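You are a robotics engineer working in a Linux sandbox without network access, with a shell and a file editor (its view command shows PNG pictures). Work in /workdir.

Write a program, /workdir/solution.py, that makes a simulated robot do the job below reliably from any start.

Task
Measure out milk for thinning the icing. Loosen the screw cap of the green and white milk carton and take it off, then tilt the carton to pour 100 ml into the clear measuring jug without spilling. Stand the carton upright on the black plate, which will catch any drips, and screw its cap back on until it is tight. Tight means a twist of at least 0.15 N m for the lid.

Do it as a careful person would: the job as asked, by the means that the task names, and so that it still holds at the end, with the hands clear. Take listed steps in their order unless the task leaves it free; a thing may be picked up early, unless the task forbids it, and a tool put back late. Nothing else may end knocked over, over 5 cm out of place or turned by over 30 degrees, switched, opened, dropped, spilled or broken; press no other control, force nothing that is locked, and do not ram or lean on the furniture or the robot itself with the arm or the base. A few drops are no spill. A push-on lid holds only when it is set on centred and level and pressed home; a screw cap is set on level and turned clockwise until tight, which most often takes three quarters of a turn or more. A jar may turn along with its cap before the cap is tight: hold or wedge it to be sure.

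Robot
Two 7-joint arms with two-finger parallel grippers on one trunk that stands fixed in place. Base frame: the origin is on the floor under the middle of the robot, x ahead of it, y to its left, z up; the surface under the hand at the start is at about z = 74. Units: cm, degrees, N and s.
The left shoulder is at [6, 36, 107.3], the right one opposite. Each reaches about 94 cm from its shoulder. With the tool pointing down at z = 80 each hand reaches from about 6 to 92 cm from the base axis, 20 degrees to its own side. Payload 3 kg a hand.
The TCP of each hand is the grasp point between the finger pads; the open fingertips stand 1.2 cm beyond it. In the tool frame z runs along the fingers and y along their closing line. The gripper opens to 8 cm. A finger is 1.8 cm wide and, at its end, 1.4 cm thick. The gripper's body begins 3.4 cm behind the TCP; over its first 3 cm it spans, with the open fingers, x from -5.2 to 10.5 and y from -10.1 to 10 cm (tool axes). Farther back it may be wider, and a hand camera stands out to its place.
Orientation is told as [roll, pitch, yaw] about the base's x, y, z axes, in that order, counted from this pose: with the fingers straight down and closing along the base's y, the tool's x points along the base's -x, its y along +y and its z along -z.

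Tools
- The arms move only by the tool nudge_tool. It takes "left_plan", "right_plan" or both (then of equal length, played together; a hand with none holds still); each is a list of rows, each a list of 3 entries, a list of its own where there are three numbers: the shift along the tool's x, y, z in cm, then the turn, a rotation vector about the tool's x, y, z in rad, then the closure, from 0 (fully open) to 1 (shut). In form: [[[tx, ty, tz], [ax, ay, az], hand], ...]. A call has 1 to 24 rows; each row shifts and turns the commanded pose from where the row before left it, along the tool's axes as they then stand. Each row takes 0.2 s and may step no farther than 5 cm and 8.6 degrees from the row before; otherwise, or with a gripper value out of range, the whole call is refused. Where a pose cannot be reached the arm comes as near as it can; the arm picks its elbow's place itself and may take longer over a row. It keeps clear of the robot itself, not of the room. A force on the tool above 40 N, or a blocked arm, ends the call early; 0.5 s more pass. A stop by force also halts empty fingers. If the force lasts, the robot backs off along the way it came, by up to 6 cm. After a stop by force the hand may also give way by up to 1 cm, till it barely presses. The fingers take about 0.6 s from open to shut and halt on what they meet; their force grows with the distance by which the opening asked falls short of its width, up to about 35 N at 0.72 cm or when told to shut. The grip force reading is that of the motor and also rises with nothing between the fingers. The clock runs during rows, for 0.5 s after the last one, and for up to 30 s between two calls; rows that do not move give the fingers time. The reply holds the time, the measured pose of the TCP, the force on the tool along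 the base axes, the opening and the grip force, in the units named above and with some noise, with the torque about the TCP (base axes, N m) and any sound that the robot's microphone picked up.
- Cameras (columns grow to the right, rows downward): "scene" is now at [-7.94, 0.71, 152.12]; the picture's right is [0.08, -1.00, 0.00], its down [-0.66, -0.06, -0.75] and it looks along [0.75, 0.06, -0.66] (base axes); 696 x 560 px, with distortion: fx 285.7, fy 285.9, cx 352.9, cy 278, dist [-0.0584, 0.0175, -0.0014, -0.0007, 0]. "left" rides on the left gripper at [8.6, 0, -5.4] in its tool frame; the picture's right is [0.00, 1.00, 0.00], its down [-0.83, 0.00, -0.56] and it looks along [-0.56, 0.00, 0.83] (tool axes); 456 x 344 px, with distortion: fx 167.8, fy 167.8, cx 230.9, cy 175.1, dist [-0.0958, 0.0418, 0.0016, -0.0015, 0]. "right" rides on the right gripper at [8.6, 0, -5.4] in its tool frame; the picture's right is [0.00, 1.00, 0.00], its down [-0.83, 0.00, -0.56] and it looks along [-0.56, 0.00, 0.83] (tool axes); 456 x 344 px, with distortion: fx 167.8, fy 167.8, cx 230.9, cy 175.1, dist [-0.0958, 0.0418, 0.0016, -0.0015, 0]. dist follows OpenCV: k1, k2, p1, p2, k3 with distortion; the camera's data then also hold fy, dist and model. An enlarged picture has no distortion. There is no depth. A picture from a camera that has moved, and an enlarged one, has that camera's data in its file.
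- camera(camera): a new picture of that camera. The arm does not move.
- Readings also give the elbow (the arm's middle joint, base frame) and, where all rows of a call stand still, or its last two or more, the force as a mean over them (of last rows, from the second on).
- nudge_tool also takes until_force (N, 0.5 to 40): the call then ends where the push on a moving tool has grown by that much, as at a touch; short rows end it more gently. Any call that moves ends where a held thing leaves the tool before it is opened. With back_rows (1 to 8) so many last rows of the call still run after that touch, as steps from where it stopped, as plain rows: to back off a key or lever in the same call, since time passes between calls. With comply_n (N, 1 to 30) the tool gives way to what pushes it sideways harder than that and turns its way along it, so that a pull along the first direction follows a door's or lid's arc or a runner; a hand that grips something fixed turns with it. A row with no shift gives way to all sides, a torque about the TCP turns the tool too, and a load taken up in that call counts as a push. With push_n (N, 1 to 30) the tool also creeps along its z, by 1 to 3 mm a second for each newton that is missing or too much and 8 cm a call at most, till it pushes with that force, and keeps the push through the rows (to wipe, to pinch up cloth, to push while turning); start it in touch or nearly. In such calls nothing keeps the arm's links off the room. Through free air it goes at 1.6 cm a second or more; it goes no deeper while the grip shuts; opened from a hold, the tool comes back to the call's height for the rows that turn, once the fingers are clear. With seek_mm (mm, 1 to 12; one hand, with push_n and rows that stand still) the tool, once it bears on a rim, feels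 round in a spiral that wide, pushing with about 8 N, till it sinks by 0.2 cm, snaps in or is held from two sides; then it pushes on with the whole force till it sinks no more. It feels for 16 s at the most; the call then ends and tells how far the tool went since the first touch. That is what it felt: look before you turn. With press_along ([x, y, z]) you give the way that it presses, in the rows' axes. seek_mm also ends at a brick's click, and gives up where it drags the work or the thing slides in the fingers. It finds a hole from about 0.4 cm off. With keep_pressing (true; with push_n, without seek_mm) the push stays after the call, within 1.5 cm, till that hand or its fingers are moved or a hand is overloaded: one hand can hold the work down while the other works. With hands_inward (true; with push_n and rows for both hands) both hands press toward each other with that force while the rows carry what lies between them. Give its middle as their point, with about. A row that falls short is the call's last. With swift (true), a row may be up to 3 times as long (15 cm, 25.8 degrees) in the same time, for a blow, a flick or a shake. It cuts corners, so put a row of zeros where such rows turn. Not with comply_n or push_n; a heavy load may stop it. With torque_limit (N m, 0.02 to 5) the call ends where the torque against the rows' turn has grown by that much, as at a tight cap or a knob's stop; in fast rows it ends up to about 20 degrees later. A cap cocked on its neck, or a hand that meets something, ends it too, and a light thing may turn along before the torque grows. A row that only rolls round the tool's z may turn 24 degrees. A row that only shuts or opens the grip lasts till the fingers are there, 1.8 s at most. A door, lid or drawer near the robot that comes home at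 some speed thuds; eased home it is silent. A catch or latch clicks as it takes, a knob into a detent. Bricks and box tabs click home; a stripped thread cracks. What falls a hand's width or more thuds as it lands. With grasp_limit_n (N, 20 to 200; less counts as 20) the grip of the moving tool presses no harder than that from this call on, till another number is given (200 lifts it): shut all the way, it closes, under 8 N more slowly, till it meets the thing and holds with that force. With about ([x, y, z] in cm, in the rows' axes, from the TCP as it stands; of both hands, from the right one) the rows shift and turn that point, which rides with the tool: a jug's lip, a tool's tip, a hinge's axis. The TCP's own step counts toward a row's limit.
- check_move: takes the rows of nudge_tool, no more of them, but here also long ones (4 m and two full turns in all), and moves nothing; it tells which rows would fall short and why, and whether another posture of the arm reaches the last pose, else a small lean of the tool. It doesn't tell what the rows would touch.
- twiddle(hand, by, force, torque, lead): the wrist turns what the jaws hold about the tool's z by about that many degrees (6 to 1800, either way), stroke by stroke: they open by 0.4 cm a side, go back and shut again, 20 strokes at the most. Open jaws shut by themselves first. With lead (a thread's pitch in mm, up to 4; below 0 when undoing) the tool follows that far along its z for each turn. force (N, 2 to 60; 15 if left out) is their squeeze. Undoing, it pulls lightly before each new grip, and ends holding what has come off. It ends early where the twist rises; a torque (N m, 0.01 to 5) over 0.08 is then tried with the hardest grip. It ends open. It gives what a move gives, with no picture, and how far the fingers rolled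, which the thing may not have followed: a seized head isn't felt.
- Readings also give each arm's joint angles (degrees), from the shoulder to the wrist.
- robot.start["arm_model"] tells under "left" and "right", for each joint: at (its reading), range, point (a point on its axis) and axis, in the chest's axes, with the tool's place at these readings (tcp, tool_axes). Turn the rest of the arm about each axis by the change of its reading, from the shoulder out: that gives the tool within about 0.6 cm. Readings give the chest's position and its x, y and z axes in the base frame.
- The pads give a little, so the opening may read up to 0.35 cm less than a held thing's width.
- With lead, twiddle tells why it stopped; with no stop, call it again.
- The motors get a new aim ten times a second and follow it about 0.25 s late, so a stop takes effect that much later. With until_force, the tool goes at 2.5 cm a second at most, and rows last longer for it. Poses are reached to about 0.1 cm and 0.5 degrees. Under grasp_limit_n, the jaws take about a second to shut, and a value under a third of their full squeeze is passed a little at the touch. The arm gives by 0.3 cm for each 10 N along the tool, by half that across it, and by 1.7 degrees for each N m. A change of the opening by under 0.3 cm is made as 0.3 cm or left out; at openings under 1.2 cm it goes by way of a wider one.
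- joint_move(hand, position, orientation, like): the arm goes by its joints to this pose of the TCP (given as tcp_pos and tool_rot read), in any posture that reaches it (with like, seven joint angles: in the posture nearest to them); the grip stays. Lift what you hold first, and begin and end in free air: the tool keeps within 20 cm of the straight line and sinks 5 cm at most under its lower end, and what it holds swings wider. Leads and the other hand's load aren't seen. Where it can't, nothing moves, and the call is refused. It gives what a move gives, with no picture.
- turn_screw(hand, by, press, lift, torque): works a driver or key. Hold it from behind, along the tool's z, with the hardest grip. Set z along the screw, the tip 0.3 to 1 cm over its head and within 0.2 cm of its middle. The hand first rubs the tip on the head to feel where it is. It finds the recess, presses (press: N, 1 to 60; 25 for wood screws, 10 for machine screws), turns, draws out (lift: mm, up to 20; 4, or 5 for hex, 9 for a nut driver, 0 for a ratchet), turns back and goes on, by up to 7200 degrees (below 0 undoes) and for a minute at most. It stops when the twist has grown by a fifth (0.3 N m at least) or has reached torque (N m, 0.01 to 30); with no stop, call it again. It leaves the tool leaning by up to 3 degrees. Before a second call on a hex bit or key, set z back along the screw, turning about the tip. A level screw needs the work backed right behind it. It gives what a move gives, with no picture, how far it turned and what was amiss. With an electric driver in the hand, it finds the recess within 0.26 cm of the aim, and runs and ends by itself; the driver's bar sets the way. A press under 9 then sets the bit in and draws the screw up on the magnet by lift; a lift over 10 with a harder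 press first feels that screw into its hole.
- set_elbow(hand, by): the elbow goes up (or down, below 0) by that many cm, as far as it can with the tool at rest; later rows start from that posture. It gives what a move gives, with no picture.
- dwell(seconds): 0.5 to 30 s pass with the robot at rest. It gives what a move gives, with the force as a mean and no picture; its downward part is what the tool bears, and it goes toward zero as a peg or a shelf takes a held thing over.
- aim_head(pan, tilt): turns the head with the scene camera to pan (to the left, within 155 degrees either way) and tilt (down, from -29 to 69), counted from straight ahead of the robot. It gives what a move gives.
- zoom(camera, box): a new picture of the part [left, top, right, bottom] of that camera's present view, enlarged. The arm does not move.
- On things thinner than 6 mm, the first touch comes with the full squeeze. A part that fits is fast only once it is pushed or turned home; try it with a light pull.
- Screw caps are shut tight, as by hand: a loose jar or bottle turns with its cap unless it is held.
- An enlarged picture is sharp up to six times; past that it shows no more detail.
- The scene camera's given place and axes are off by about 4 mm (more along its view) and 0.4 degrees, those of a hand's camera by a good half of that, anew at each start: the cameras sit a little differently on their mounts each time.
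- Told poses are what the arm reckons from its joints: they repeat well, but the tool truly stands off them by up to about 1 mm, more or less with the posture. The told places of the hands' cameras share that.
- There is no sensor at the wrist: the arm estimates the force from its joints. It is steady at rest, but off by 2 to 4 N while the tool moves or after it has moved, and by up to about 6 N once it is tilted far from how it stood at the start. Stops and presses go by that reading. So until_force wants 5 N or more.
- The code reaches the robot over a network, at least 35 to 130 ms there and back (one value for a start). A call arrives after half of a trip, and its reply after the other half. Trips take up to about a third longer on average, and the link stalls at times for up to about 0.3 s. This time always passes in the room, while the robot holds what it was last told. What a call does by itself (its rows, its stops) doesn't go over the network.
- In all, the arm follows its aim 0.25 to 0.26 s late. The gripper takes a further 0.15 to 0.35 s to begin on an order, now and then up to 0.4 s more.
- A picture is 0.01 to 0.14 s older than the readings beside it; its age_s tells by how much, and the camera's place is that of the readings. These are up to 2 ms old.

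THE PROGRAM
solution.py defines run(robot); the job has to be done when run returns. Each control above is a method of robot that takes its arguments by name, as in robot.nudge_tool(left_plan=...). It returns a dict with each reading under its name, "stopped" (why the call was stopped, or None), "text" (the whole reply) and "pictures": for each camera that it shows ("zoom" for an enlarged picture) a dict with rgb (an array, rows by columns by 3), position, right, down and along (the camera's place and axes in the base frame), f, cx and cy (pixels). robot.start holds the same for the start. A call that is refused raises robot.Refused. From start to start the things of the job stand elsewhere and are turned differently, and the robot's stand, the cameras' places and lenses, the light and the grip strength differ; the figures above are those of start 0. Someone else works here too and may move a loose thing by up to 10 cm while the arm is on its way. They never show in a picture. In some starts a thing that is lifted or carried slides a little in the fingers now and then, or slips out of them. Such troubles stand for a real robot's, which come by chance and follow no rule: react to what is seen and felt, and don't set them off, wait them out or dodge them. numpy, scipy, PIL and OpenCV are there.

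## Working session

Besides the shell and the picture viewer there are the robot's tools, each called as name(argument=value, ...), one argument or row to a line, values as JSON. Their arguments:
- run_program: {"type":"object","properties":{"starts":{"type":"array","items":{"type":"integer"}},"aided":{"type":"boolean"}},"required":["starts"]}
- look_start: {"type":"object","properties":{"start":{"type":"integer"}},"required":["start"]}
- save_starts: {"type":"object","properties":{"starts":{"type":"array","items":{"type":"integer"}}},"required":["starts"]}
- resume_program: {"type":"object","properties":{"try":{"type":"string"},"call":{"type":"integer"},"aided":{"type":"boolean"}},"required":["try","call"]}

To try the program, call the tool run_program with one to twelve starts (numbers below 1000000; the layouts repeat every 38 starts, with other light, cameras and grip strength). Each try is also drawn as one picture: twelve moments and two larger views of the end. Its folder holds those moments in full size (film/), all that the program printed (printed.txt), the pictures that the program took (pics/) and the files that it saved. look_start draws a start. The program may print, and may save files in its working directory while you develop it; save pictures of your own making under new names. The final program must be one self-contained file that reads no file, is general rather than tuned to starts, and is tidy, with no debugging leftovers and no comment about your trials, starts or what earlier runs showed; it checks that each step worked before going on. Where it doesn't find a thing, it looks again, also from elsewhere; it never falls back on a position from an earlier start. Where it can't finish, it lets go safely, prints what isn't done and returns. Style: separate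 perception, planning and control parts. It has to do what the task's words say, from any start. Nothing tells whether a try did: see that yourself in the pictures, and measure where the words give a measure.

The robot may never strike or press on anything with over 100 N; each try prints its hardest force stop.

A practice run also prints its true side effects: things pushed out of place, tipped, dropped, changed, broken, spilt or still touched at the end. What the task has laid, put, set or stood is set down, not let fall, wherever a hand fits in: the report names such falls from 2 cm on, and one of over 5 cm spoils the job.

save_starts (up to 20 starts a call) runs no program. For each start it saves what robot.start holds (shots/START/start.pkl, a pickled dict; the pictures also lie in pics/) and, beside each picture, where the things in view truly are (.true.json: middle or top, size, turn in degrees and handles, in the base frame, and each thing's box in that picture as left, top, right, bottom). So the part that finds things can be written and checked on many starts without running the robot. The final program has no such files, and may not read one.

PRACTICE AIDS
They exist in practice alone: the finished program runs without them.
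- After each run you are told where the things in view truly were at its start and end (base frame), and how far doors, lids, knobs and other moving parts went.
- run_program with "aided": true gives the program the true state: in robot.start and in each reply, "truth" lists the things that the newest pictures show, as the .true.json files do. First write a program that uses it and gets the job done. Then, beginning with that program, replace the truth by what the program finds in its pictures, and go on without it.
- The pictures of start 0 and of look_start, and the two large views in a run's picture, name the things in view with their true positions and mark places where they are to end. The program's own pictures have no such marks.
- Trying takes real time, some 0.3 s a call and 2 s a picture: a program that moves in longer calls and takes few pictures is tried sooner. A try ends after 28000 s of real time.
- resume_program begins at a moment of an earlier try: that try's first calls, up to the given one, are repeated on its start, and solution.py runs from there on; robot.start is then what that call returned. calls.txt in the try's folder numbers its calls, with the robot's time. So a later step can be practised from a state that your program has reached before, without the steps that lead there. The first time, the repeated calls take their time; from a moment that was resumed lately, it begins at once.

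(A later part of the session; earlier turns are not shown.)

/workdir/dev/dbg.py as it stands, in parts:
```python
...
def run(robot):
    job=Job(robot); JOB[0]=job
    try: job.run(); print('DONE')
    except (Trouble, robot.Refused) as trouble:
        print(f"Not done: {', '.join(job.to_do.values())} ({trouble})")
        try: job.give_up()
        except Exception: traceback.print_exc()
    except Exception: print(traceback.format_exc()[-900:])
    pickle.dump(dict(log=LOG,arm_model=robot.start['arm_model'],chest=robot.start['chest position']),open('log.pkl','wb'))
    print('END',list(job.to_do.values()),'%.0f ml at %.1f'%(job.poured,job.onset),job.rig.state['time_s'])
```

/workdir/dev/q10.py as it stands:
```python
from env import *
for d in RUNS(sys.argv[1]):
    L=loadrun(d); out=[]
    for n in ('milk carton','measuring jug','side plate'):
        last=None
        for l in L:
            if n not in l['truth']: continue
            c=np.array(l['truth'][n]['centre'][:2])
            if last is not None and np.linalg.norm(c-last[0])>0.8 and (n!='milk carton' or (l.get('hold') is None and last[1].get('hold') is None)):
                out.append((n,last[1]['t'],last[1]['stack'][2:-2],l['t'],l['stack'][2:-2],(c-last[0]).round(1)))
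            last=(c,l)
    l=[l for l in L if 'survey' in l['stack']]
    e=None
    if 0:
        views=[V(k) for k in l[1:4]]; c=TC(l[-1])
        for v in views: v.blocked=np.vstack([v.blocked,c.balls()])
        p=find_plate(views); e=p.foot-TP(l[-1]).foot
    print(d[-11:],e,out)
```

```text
truly, at the end (base frame, cm): milk carton middle [78.5, 17.6, 86.3], turned 107.0 degrees; measuring jug middle [59.8, -36.3, 81.2], turned 16.0 degrees; side plate middle [80.4, 19.7, 75.0], turned 3.0 degrees; lid middle [78.4, 17.6, 97.7], turned 17.0 degrees; teaspoon middle [63.0, 33.5, 74.7], turned -180.0 degrees
hand (array([-0.03,  0.07,  0.92]), np.float64(0.7326897552550647)) [0.02 0.02]
 338.7 held_cap [-0.03  0.07  0.92] None [0.02 0.02] TRUE lid [78.4, 17.7] y-73 t0 z[102.8, 103.9]
    nudge_tool 340.9 left [78.46, 17.67, 100.33] q [17 41 -4 68  2 71 19] F [-1.5, -1.9, 1.6] M [0.42, -0.06, 0.08] o 2.58 
    nudge_tool 341.8 left [78.43, 17.54, 99.82] q [17 41 -4 68  3 70 18] F [-1.6, -1.6, 1.0] M [0.28, -0.15, 0.03] o 2.58 
    nudge_tool 359.4 left [78.55, 17.62, 98.84] q [17 42 -4 68  2 70 19] F [-0.94, -1.38, 6.33] M [0.16, 0.0, 0.0] o 2.58 ['the left tool went since the first touch: [0.13, 0.09, -0.43]']
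    nudge_tool 360.3 left [78.5, 17.62, 98.84] q [17 42 -4 69  2 70 19] F [-0.6, -3.5, 5.0] M [0.07, -0.08, -0.01] o 2.58 
    twiddle 387.9 left [78.46, 17.69, 98.56] q [ 12  42   4  69  -4  70 -22] F [-1.22, -1.34, 1.45] M [0.14, -0.09, -0.11] o 4.12 ['fingers rolled: 275.0', 'strokes: 4', 'stopped: the twist at the wrist rose to the torque asked for']
 387.9 screw_on the twist at the wrist rose to the torque asked for None [0.02 0.02] TRUE lid [78.9, 17.8] y17 t2 z[97.2, 98.4]
    nudge_tool 389.4 left [78.46, 17.68, 98.57] q [ 12  42   4  69  -4  70 -22] F [-1.16, -1.82, 1.69] M [0.15, -0.08, -0.11] o 8.0 
    nudge_tool 392.0 left [78.38, 17.6, 104.15] q [ 12  41   4  63  -4  77 -22] F [-0.5, -0.5, -0.9] M [-0.01, 0.0, -0.02] o 8.0 
       . neck_shown 0.35000000000000003 [0.02 0.02]
 392.0 recap True TRUE milk [78.6, 17.7] y107 t2 z[74.6, 98.1]; lid [78.8, 17.8] y17 t2 z[97.2, 98.4]
    nudge_tool 393.7 left [78.44, 17.64, 113.99] q [ 13  46   4  38  -4  96 -23] F [-1.0, -0.8, 0.9] M [0.05, 0.06, 0.02] o 8.0 
    joint_move 397.3 left [33.02, 49.99, 119.98] q [-23 -47  -3 140  -2  86 -25] F [-1.1, -0.4, 1.6] M [0.32, 0.07, -0.07] o 8.0 
    nudge_tool 398.7 right [78.43, 17.65, 83.13] q [  52   85  -33   40 -118   30  -22] F [-0.4, 1.67, 1.24] M [0.05, 0.01, 0.1] o 7.94 
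    nudge_tool 402.0 right [69.36, 14.96, 83.15] q [  72   68  -39   80 -127   40   -2] F [0.1, 0.9, 0.4] M [-0.09, -0.01, 0.28] o 7.94 
    nudge_tool 404.6 right [69.22, 14.89, 114.03] q [  80   40  -52   85 -127   20  -20] F [-0.7, 2.5, 0.6] M [-0.05, -0.01, 0.11] o 7.94 
 404.6 look_at_carton True Carton(foot=array([78.49, 17.51, 74.6 ]), yaw=17.17845898464607) TRUE milk [78.5, 17.6] y107 t0 z[74.6, 97.9]
 404.6 look_at_plate Plate(foot=array([80.42, 19.28, 74.  ])) same True TRUE side [80.4, 19.7] y3 t0 z[74.0, 76.0]
 404.6 stands_on_plate True
DONE
END [] 97 ml at 87.9 404.6

start 110: the program ran to its end; ended at 421 s after 280 calls; force stops 0; side effects: none; picture: runs/023_start110/film.png
truly, at the start (base frame, cm): milk carton middle [63.6, -0.4, 85.6], turned 156.0 degrees; measuring jug middle [57.9, -27.4, 81.2], turned 6.0 degrees; side plate middle [60.7, 22.4, 75.0], turned 11.0 degrees; lid middle [63.6, -0.4, 97.1], turned 156.0 degrees; teaspoon middle [63.0, 38.5, 74.7], turned -180.0 degrees; teaspoon middle [61.2, 42.1, 74.7], turned 178.0 degrees; teaspoon middle [63.4, 45.7, 74.7], turned 176.0 degrees
truly, at the end (base frame, cm): milk carton middle [61.4, 22.3, 86.3], turned -177.0 degrees; measuring jug middle [57.9, -27.4, 81.2], turned 6.0 degrees; side plate middle [60.7, 22.4, 75.0], turned 11.0 degrees; lid middle [61.4, 22.3, 97.7], turned 170.0 degrees; teaspoon middle [63.0, 38.5, 74.7], turned -180.0 degrees; teaspoon middle [61.2, 42.1, 74.7], turned 178.0 degrees
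d (array([0.1 , 0.  , 0.75]), np.float64(3.4774043030009936)) [0.03 0.02]
 356.3 held_cap [0.1  0.   0.75] None [0.03 0.02] TRUE lid [61.3, 22.3] y81 t0 z[102.9, 104.0]
    nudge_tool 358.9 left [61.31, 22.25, 100.21] q [  8   8   6 119  -1  53  21] F [-0.4, -1.1, -0.6] M [0.15, -0.17, 0.26] o 2.62 
    nudge_tool 359.9 left [61.23, 22.28, 99.61] q [  8   8   6 119  -1  52  20] F [2.0, -1.7, -1.4] M [0.21, 0.2, 0.23] o 2.62 
    nudge_tool 377.3 left [61.45, 22.22, 98.82] q [  9   9   6 119  -2  51  20] F [1.4, -1.4, 5.28] M [0.14, 0.12, 0.12] o 2.62 ['the left tool went since the first touch: [0.2, -0.01, -0.46]']
    nudge_tool 378.3 left [61.4, 22.21, 98.82] q [  9   9   6 120  -2  51  22] F [1.6, -0.5, 5.4] M [0.25, 0.12, 0.07] o 2.62 
    twiddle 404.4 left [61.33, 22.27, 98.55] q [  5  10   9 120  -2  51 -25] F [0.24, -1.9, 0.33] M [0.26, -0.11, 0.07] o 4.15 ['fingers rolled: 265.0', 'strokes: 4', 'stopped: the twist at the wrist rose to the torque asked for']
 404.4 screw_on the twist at the wrist rose to the torque asked for None [0.03 0.02] TRUE lid [61.4, 22.3] y170 t0 z[97.2, 98.3]
    nudge_tool 406.2 left [61.33, 22.27, 98.55] q [  5  10   9 120  -2  51 -25] F [0.12, -1.71, 0.33] M [0.23, -0.1, 0.07] o 8.0 
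    nudge_tool 408.8 left [61.28, 22.24, 104.26] q [  5   6   9 116  -1  59 -26] F [-0.1, -0.4, 0.7] M [0.1, -0.09, 0.03] o 8.0 
       . neck_shown 0.32 [0.03 0.02]
 408.8 recap True TRUE milk [61.4, 22.3] y-177 t0 z[74.6, 97.9]; lid [61.4, 22.3] y170 t0 z[97.2, 98.3]
    nudge_tool 410.6 left [61.28, 22.23, 113.95] q [  5   2   9 106   0  72 -26] F [-0.8, -1.3, -1.3] M [0.15, -0.12, -0.02] o 8.0 
    joint_move 412.9 left [32.95, 50.01, 120.04] q [-23 -47  -3 140  -2  86 -25] F [0.1, -0.6, -1.3] M [0.2, -0.16, 0.08] o 8.0 
    nudge_tool 414.3 right [61.32, 22.28, 83.11] q [  65   64  -13   76 -111   61  -32] F [-0.22, 1.46, 0.92] M [0.17, 0.18, 0.03] o 7.95 
    nudge_tool 417.7 right [51.82, 21.91, 83.11] q [  73   56  -11   92 -108   69  -28] F [2.5, -1.1, -0.4] M [0.25, -0.01, 0.22] o 7.95 
    nudge_tool 420.4 right [51.78, 21.71, 113.96] q [  73   22  -12  102 -105   62  -52] F [0.0, -0.6, -0.6] M [0.19, 0.1, 0.07] o 7.95 
 420.4 look_at_carton True Carton(foot=array([61.29, 22.38, 74.6 ]), yaw=2.4699827347603156) TRUE milk [61.4, 22.3] y-177 t0 z[74.6, 97.9]
 420.4 look_at_plate Plate(foot=array([60.72, 22.31, 74.  ])) same True TRUE side [60.7, 22.4] y11 t0 z[74.0, 76.0]
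 420.4 stands_on_plate True
DONE
END [] 98 ml at 88.4 420.4

start 111: the program ran to its end; ended at 427 s after 283 calls; force stops 0; side effects: none; picture: runs/023_start111/film.png
truly, at the start (base frame, cm): milk carton middle [60.3, -3.8, 85.6], turned -32.0 degrees; measuring jug middle [51.8, -19.1, 81.2], turned 22.0 degrees; side plate middle [64.0, 19.0, 75.0], turned 90.0 degrees; lid middle [60.3, -3.8, 97.1], turned -32.0 degrees; teaspoon middle [58.0, 33.5, 74.7], turned -180.0 degrees; teaspoon middle [56.2, 37.1, 74.7], turned 178.0 degrees; baking case of rainbow sprinkles middle [82.4, -24.7, 75.5], turned 90.0 degrees; teaspoon middle [58.4, 40.7, 74.7], turned 176.0 degrees
truly, at the end (base frame, cm): milk carton middle [65.1, 19.1, 86.3], turned -1.0 degrees; measuring jug middle [51.8, -19.1, 81.2], turned 22.0 degrees; side plate middle [64.1, 19.0, 75.0], turned 90.0 degrees; lid middle [65.1, 19.1, 97.7], turned -8.0 degrees; teaspoon middle [58.0, 33.5, 74.7], turned -180.0 degrees; teaspoon middle [56.2, 37.1, 74.7], turned 178.0 degrees
ay([ 0.02, -0.02,  0.92]), np.float64(1.160632121277668)) [0.02 0.02]
 353.9 held_cap [ 0.02 -0.02  0.92] None [0.02 0.02] TRUE lid [65.0, 19.0] y-98 t0 z[102.8, 103.9]
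    nudge_tool 356.0 left [64.89, 18.98, 100.41] q [ 22  15  -6 109   2  56  19] F [0.9, -1.0, 0.1] M [0.11, 0.05, 0.04] o 2.59 
    nudge_tool 357.0 left [64.97, 18.98, 99.79] q [ 22  16  -6 109   2  55  18] F [1.6, -1.4, 0.4] M [0.06, 0.27, 0.04] o 2.59 
    nudge_tool 374.3 left [65.15, 19.12, 98.86] q [ 21  16  -6 109   2  55  17] F [0.82, -0.6, 5.3] M [-0.2, 0.1, 0.1] o 2.59 ['the left tool went since the first touch: [0.16, 0.13, -0.44]']
    nudge_tool 375.3 left [65.14, 19.1, 98.86] q [ 21  16  -6 109   2  54  19] F [2.3, 0.0, 4.0] M [-0.09, 0.17, -0.04] o 2.59 
    twiddle 410.7 left [65.08, 19.06, 98.56] q [ 20  17  -4 109   1  55  40] F [0.86, 0.22, 0.4] M [-0.17, 0.14, -0.08] o 4.11 ['fingers rolled: 275.0', 'strokes: 5', 'stopped: the twist at the wrist rose to the torque asked for']
 410.7 screw_on the twist at the wrist rose to the torque asked for None [0.02 0.02] TRUE lid [65.1, 19.0] y-9 t0 z[97.2, 98.3]
    nudge_tool 412.3 left [65.09, 19.05, 98.55] q [ 20  17  -4 109   1  55  40] F [1.03, 0.01, 0.1] M [-0.19, 0.14, -0.08] o 8.0 
    nudge_tool 414.8 left [65.15, 19.14, 104.18] q [ 20  13  -4 105   0  62  40] F [-0.4, -1.0, -2.8] M [0.07, 0.15, -0.11] o 8.0 
       . neck_shown 0.35000000000000003 [0.02 0.02]
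 414.8 recap True TRUE milk [65.1, 19.0] y-1 t0 z[74.6, 97.9]; lid [65.1, 19.0] y-8 t0 z[97.2, 98.3]
    nudge_tool 416.5 left [65.13, 19.13, 114.02] q [20 10 -4 95  0 76 40] F [0.6, 0.7, -0.7] M [-0.09, 0.11, -0.05] o 8.0 
    joint_move 418.9 left [32.94, 49.99, 120.05] q [-23 -47  -3 140  -2  86 -25] F [1.6, 0.2, -0.5] M [-0.08, 0.23, -0.11] o 8.0 
    nudge_tool 420.4 right [65.09, 19.03, 83.04] q [  64   65  -16   75 -108   59  -32] F [2.48, -1.25, -1.84] M [0.15, -0.26, 0.31] o 7.95 
    nudge_tool 423.8 right [55.51, 19.19, 83.03] q [  72   57  -14   91 -106   67  -27] F [3.5, -0.7, -0.3] M [0.18, 0.01, 0.38] o 7.95 
    nudge_tool 426.3 right [55.66, 18.93, 114.03] q [  73   23  -16  101 -104   60  -51] F [1.6, 0.1, -0.7] M [0.18, -0.14, 0.16] o 7.95 
 426.3 look_at_carton True Carton(foot=array([65.26, 18.82, 74.6 ]), yaw=89.62601576625856) TRUE milk [65.1, 19.1] y-1 t0 z[74.6, 97.9]
 426.3 look_at_plate Plate(foot=array([64.03, 18.84, 74.  ])) same True TRUE side [64.1, 19.0] y90 t0 z[74.0, 76.0]
 426.3 stands_on_plate True
DONE
END [] 98 ml at 85.1 426.3

start 112: the program ran to its end; ended at 390 s after 235 calls; force stops 0; side effects: none; picture: runs/023_start112/film.png
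truly, at the start (base frame, cm): milk carton middle [52.0, -4.5, 85.6], turned 9.0 degrees; measuring jug middle [56.2, -38.7, 81.2], turned -165.0 degrees; side plate middle [62.1, 21.4, 75.0], turned -170.0 degrees; lid middle [52.0, -4.5, 97.1], turned 9.0 degrees; teaspoon middle [63.0, 38.5, 74.7], turned -180.0 degrees
truly, at the end (base frame, cm): milk carton middle [61.9, 21.7, 86.3], turned 2.0 degrees; measuring jug middle [56.2, -38.7, 81.2], turned -165.0 degrees; side plate middle [62.1, 21.4, 75.0], turned -170.0 degrees; lid middle [61.9, 21.7, 97.7], turned -5.0 degrees; teaspoon middle [63.0, 38.5, 74.7], turned -180.0 degrees
in_hand (array([-0.01,  0.07,  0.81]), np.float64(2.8082588528220764)) [0.04 0.02]
 323.1 held_cap [-0.01  0.07  0.81] None [0.04 0.02] TRUE lid [61.8, 21.7] y-94 t0 z[102.8, 104.0]
    nudge_tool 325.6 left [61.85, 21.83, 100.18] q [  9   9   6 118  -1  53  21] F [0.3, 0.1, -0.5] M [0.0, -0.01, 0.17] o 2.62 
    nudge_tool 326.6 left [61.88, 21.84, 99.69] q [  9  10   6 118  -1  53  20] F [0.6, -0.2, -0.5] M [0.12, 0.09, 0.16] o 2.62 
    nudge_tool 344.4 left [61.96, 21.89, 98.89] q [  9  10   6 118  -1  51  20] F [0.47, -0.82, 4.68] M [-0.01, 0.12, -0.05] o 2.62 ['the left tool went since the first touch: [0.03, 0.12, 0.01]']
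    nudge_tool 345.5 left [61.96, 21.85, 98.89] q [  9  10   6 118  -1  52  21] F [-0.1, -3.1, 4.8] M [0.01, -0.03, -0.06] o 2.62 
    twiddle 372.9 left [61.96, 21.71, 98.64] q [  5  11   9 118  -3  52 -26] F [1.3, -0.75, -1.21] M [0.07, 0.15, -0.07] o 4.15 ['fingers rolled: 264.0', 'strokes: 4', 'stopped: the twist at the wrist rose to the torque asked for']
 372.9 screw_on the twist at the wrist rose to the torque asked for None [0.04 0.02] TRUE lid [61.9, 21.7] y-5 t0 z[97.2, 98.3]
    nudge_tool 374.6 left [61.96, 21.71, 98.64] q [  5  11   9 118  -3  52 -26] F [1.32, -0.6, -1.24] M [0.07, 0.14, -0.06] o 7.99 
    nudge_tool 377.1 left [61.88, 21.7, 104.24] q [  5   7  10 114  -2  59 -26] F [1.4, -0.9, -0.9] M [0.3, 0.13, 0.0] o 7.99 
       . neck_shown 0.32 [0.04 0.02]
 377.1 recap True TRUE milk [61.9, 21.7] y2 t0 z[74.6, 97.9]; lid [61.9, 21.7] y-5 t0 z[97.2, 98.3]
    nudge_tool 378.9 left [61.9, 21.7, 114.01] q [  5   3  10 104  -1  73 -27] F [2.3, 0.9, -1.0] M [-0.05, 0.19, 0.04] o 7.99 
    joint_move 381.2 left [33.0, 50.07, 119.99] q [-23 -47  -3 140  -2  86 -25] F [1.7, 0.4, -0.2] M [0.15, 0.12, 0.06] o 7.99 
    nudge_tool 382.8 right [61.88, 21.75, 83.1] q [  73   67  -26   76 -101   55  -30] F [-1.78, 1.57, 0.79] M [0.34, 0.06, -0.4] o 7.94 
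    nudge_tool 386.3 right [52.37, 21.45, 83.13] q [ 83  59 -24  91 -99  62 -26] F [0.0, 0.0, 0.6] M [0.28, 0.08, -0.34] o 7.94 
    nudge_tool 388.9 right [52.32, 21.3, 114.02] q [  88   24  -30  101 -100   57  -51] F [-1.9, -0.3, 0.1] M [0.12, -0.02, -0.22] o 7.94 
 388.9 look_at_carton True Carton(foot=array([61.79, 21.85, 74.6 ]), yaw=2.489480192940297) TRUE milk [61.9, 21.7] y2 t0 z[74.6, 97.9]
 388.9 look_at_plate Plate(foot=array([61.71, 21.83, 74.  ])) same True TRUE side [62.1, 21.4] y-170 t0 z[74.0, 76.0]
 388.9 stands_on_plate True
DONE
END [] 100 ml at 82.0 388.9

start 113: the program ran to its end; ended at 500 s after 331 calls; force stops 0; side effects: none; picture: runs/023_start113/film.png
truly, at the start (base frame, cm): milk carton middle [61.3, 2.6, 85.6], turned -46.0 degrees; measuring jug middle [64.4, -32.4, 81.2], turned -141.0 degrees; side plate middle [64.0, 19.0, 75.0], turned 90.0 degrees; lid middle [61.3, 2.6, 97.1], turned -46.0 degrees; baking case of rainbow sprinkles middle [82.4, -24.7, 75.5], turned 90.0 degrees; teaspoon middle [58.0, 33.5, 74.7], turned -180.0 degrees; teaspoon middle [56.2, 37.1, 74.7], turned 178.0 degrees; baking case of sugar pearls middle [86.2, -16.7, 75.5], turned 90.0 degrees; portion cup of black sugar middle [89.7, -26.7, 75.5], turned 90.0 degrees; teaspoon middle [58.4, 40.7, 74.7], turned 176.0 degrees
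truly, at the end (base frame, cm): milk carton middle [64.6, 19.8, 86.3], turned 0.0 degrees; measuring jug middle [64.4, -32.4, 81.2], turned -141.0 degrees; side plate middle [64.0, 19.0, 75.0], turned 90.0 degrees; lid middle [64.6, 19.8, 97.7], turned -10.0 degrees; teaspoon middle [58.0, 33.5, 74.7], turned -180.0 degrees; teaspoon middle [56.2, 37.1, 74.7], turned 178.0 degrees; teaspoon middle [58.4, 40.7, 74.7], turned 176.0 degrees
p_in_hand (array([0.02, 0.04, 0.82]), np.float64(1.7952279744630022)) [0.03 0.02]
 435.4 held_cap [0.02 0.04 0.82] None [0.03 0.02] TRUE lid [64.4, 19.8] y-99 t1 z[102.8, 104.0]
    nudge_tool 437.6 left [64.63, 19.69, 100.21] q [ 21  14  -6 110   2  56  19] F [-3.3, -0.7, 0.3] M [0.2, -0.35, 0.14] o 2.62 
    nudge_tool 438.6 left [64.52, 19.81, 99.7] q [ 21  14  -6 111   2  55  18] F [-1.5, -0.2, 0.4] M [0.18, -0.21, -0.11] o 2.62 
    nudge_tool 456.1 left [65.07, 19.91, 98.83] q [ 20  16  -5 110   2  54  18] F [-2.34, -0.75, 5.11] M [0.18, 0.03, 0.01] o 2.62 ['the left tool went since the first touch: [0.5, 0.12, -0.43]']
    nudge_tool 457.1 left [64.78, 19.91, 98.81] q [ 20  15  -6 111   2  53  18] F [-2.6, -1.8, 4.8] M [0.15, -0.05, 0.05] o 2.62 
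    twiddle 484.4 left [64.69, 19.81, 98.58] q [ 12  15   4 111  -1  53 -26] F [-1.53, -0.96, -0.77] M [0.18, -0.19, 0.08] o 4.14 ['fingers rolled: 265.0', 'strokes: 4', 'stopped: the twist at the wrist rose to the torque asked for']
 484.4 screw_on the twist at the wrist rose to the torque asked for None [0.03 0.02] TRUE lid [64.6, 19.8] y-10 t0 z[97.2, 98.3]
    nudge_tool 486.0 left [64.69, 19.81, 98.58] q [ 12  15   4 111  -1  53 -26] F [-1.5, -0.98, -0.93] M [0.18, -0.19, 0.08] o 8.01 
    nudge_tool 488.5 left [64.66, 19.82, 104.15] q [ 12  12   4 108  -1  60 -26] F [-0.5, 0.0, -2.0] M [0.03, 0.0, -0.18] o 8.01 
       . neck_shown 0.33 [0.03 0.02]
 488.5 recap True TRUE milk [64.6, 19.8] y0 t0 z[74.6, 97.9]; lid [64.6, 19.8] y-10 t0 z[97.2, 98.3]
    nudge_tool 490.2 left [64.63, 19.82, 114.07] q [ 12   8   4  98  -1  74 -26] F [-1.2, -0.5, -1.0] M [0.11, -0.09, -0.12] o 8.01 
    joint_move 492.6 left [32.96, 50.05, 120.01] q [-23 -47  -3 140  -2  86 -25] F [-0.8, -0.4, -1.1] M [0.06, -0.1, 0.23] o 8.01 
    nudge_tool 494.1 right [64.54, 19.82, 83.12] q [ 77  71 -36  74 -92  48 -30] F [4.18, 0.88, -0.91] M [-0.07, -0.1, -0.35] o 7.94 
    nudge_tool 497.5 right [55.09, 19.83, 83.11] q [ 88  64 -35  90 -92  54 -26] F [3.9, 1.7, -1.4] M [0.04, -0.19, -0.26] o 7.94 
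    nudge_tool 500.1 right [54.96, 19.69, 114.0] q [ 96  29 -44 100 -95  51 -50] F [1.9, 1.1, -1.9] M [-0.13, -0.2, -0.24] o 7.94 
 500.1 look_at_carton True Carton(foot=array([64.49, 19.78, 74.6 ]), yaw=0.4002440592683487) TRUE milk [64.6, 19.8] y0 t0 z[74.6, 97.9]
 500.1 look_at_plate Plate(foot=array([63.95, 19.81, 74.  ])) same True TRUE side [64.0, 19.0] y90 t0 z[74.0, 76.0]
 500.1 stands_on_plate True
DONE
END [] 97 ml at 86.4 500.1
```

```bash
cd /workdir; sed -i "s/    print('END',list/    print(' '*2100+'.'); print('END',list/" dev/dbg.py; tail -2 dev/dbg.py | cut -c1-120; n=$(grep -n 'hardest' runs/023_start106/printed.txt | head -1 | cut -d: -f1); sed -n "$((n-6)),$((n+5))p" runs/023_start106/printed.txt | cut -c1-330; cd dev; python3 q10.py '023*' 2>&1 | tail -12 | cut -c1-300; grep '^!!\|let_go\|shift_carton' ../runs/023*/printed.txt | cut -c1-100 | head -40
```

```text
    pickle.dump(dict(log=LOG,arm_model=robot.start['arm_model'],chest=robot.start['chest position']),open('log.pkl','wb'
    print(' '*2100+'.'); print('END',list(job.to_do.values()),'%.0f ml at %.1f'%(job.poured,job.onset),job.rig.state['ti
    nudge_tool 90.0 left [55.56, -19.68, 103.69] q [ 29  43  31  66 -22  76 -15] F [-1.2, -0.8, -0.5] M [-0.07, -0.21, -0.04] o 2.65 
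  90.0 unscrew None None [1.05 0.56] TRUE lid [55.5, -19.7] y67 t1 z[102.5, 103.7]
    nudge_tool 96.3 left [68.17, 14.58, 103.95] q [-14  25  38  95 -17  66 -91] F [0.4, -0.8, 1.0] M [-0.11, 0.07, -0.03] o 2.65 
    nudge_tool 101.1 left [70.94, 23.09, 76.03] q [ -13   51   26   97  -33   40 -101] F [-1.5, -0.4, 1.5] M [0.0, -0.27, -0.05] o 2.65 
    nudge_tool 103.7 left [71.1, 23.07, 75.22] q [ -13   52   26   96  -33   40 -101] F [-1.9, -0.1, 4.9] M [-0.15, -0.02, -0.02] o 2.65 
    nudge_tool 104.5 left [71.05, 23.04, 75.23] q [ -13   52   26   96  -33   40 -101] F [0.3, 2.1, 4.6] M [-0.25, -0.12, 0.02] o 2.65 
    nudge_tool 105.6 left [71.02, 23.03, 75.22] q [ -13   52   26   96  -33   40 -101] F [-1.84, 1.6, 6.15] M [-0.14, -0.02, -0.09] o 3.18 ['stops so far: 1, the hardest at 40 N', 'stopped in row 1 (left hand): the force on the tool passed its limit at 40 N (the readings are from after the stop); the commanded pose is now the me
    nudge_tool 108.2 left [71.0, 23.07, 81.24] q [ -15   45   29   99  -30   44 -102] F [-0.2, 1.0, -1.3] M [-0.2, -0.14, -0.2] o 4.98 ['stops so far: 1, the hardest at 40 N']
    nudge_tool 109.7 left [71.01, 23.07, 81.24] q [ -15   45   29   99  -30   44 -102] F [-0.13, 1.08, -1.31] M [-0.23, -0.11, -0.2] o 7.98 ['stops so far: 1, the hardest at 40 N']
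 109.7 look_at_cap True (array([70.92, 23.16, 74.55]), array([0., 0., 1.])) [0.04 0.02] TRUE lid [71.0, 23.0] y9 t0 z[74.0, 75.1]
    nudge_tool 112.8 left [70.91, 23.02, 113.97] q [ -20   23   39   82  -15   80 -112] F [0.2, 1.9, 0.1] M [-0.32, 0.03, 0.0] o 7.98 ['stops so far: 1, the hardest at 40 N']
 112.8 put_cap_down None (array([70.92, 23.16, 74.55]), array([0., 0., 1.])) [0.04 0.02] TRUE lid [71.0, 23.0] y9 t0 z[74.0, 75.1]
23_start102 None []
23_start103 None []
23_start104 None []
23_start105 None []
23_start106 None []
23_start107 None []
23_start108 None []
23_start109 None []
23_start110 None []
23_start111 None []
23_start112 None []
23_start113 None []
../runs/023_start111/printed.txt: 280.0 let_go 
../runs/023_start113/printed.txt: 325.8 shift_carton 
../runs/023_start113/printed.txt: 325.8 let_go 
```

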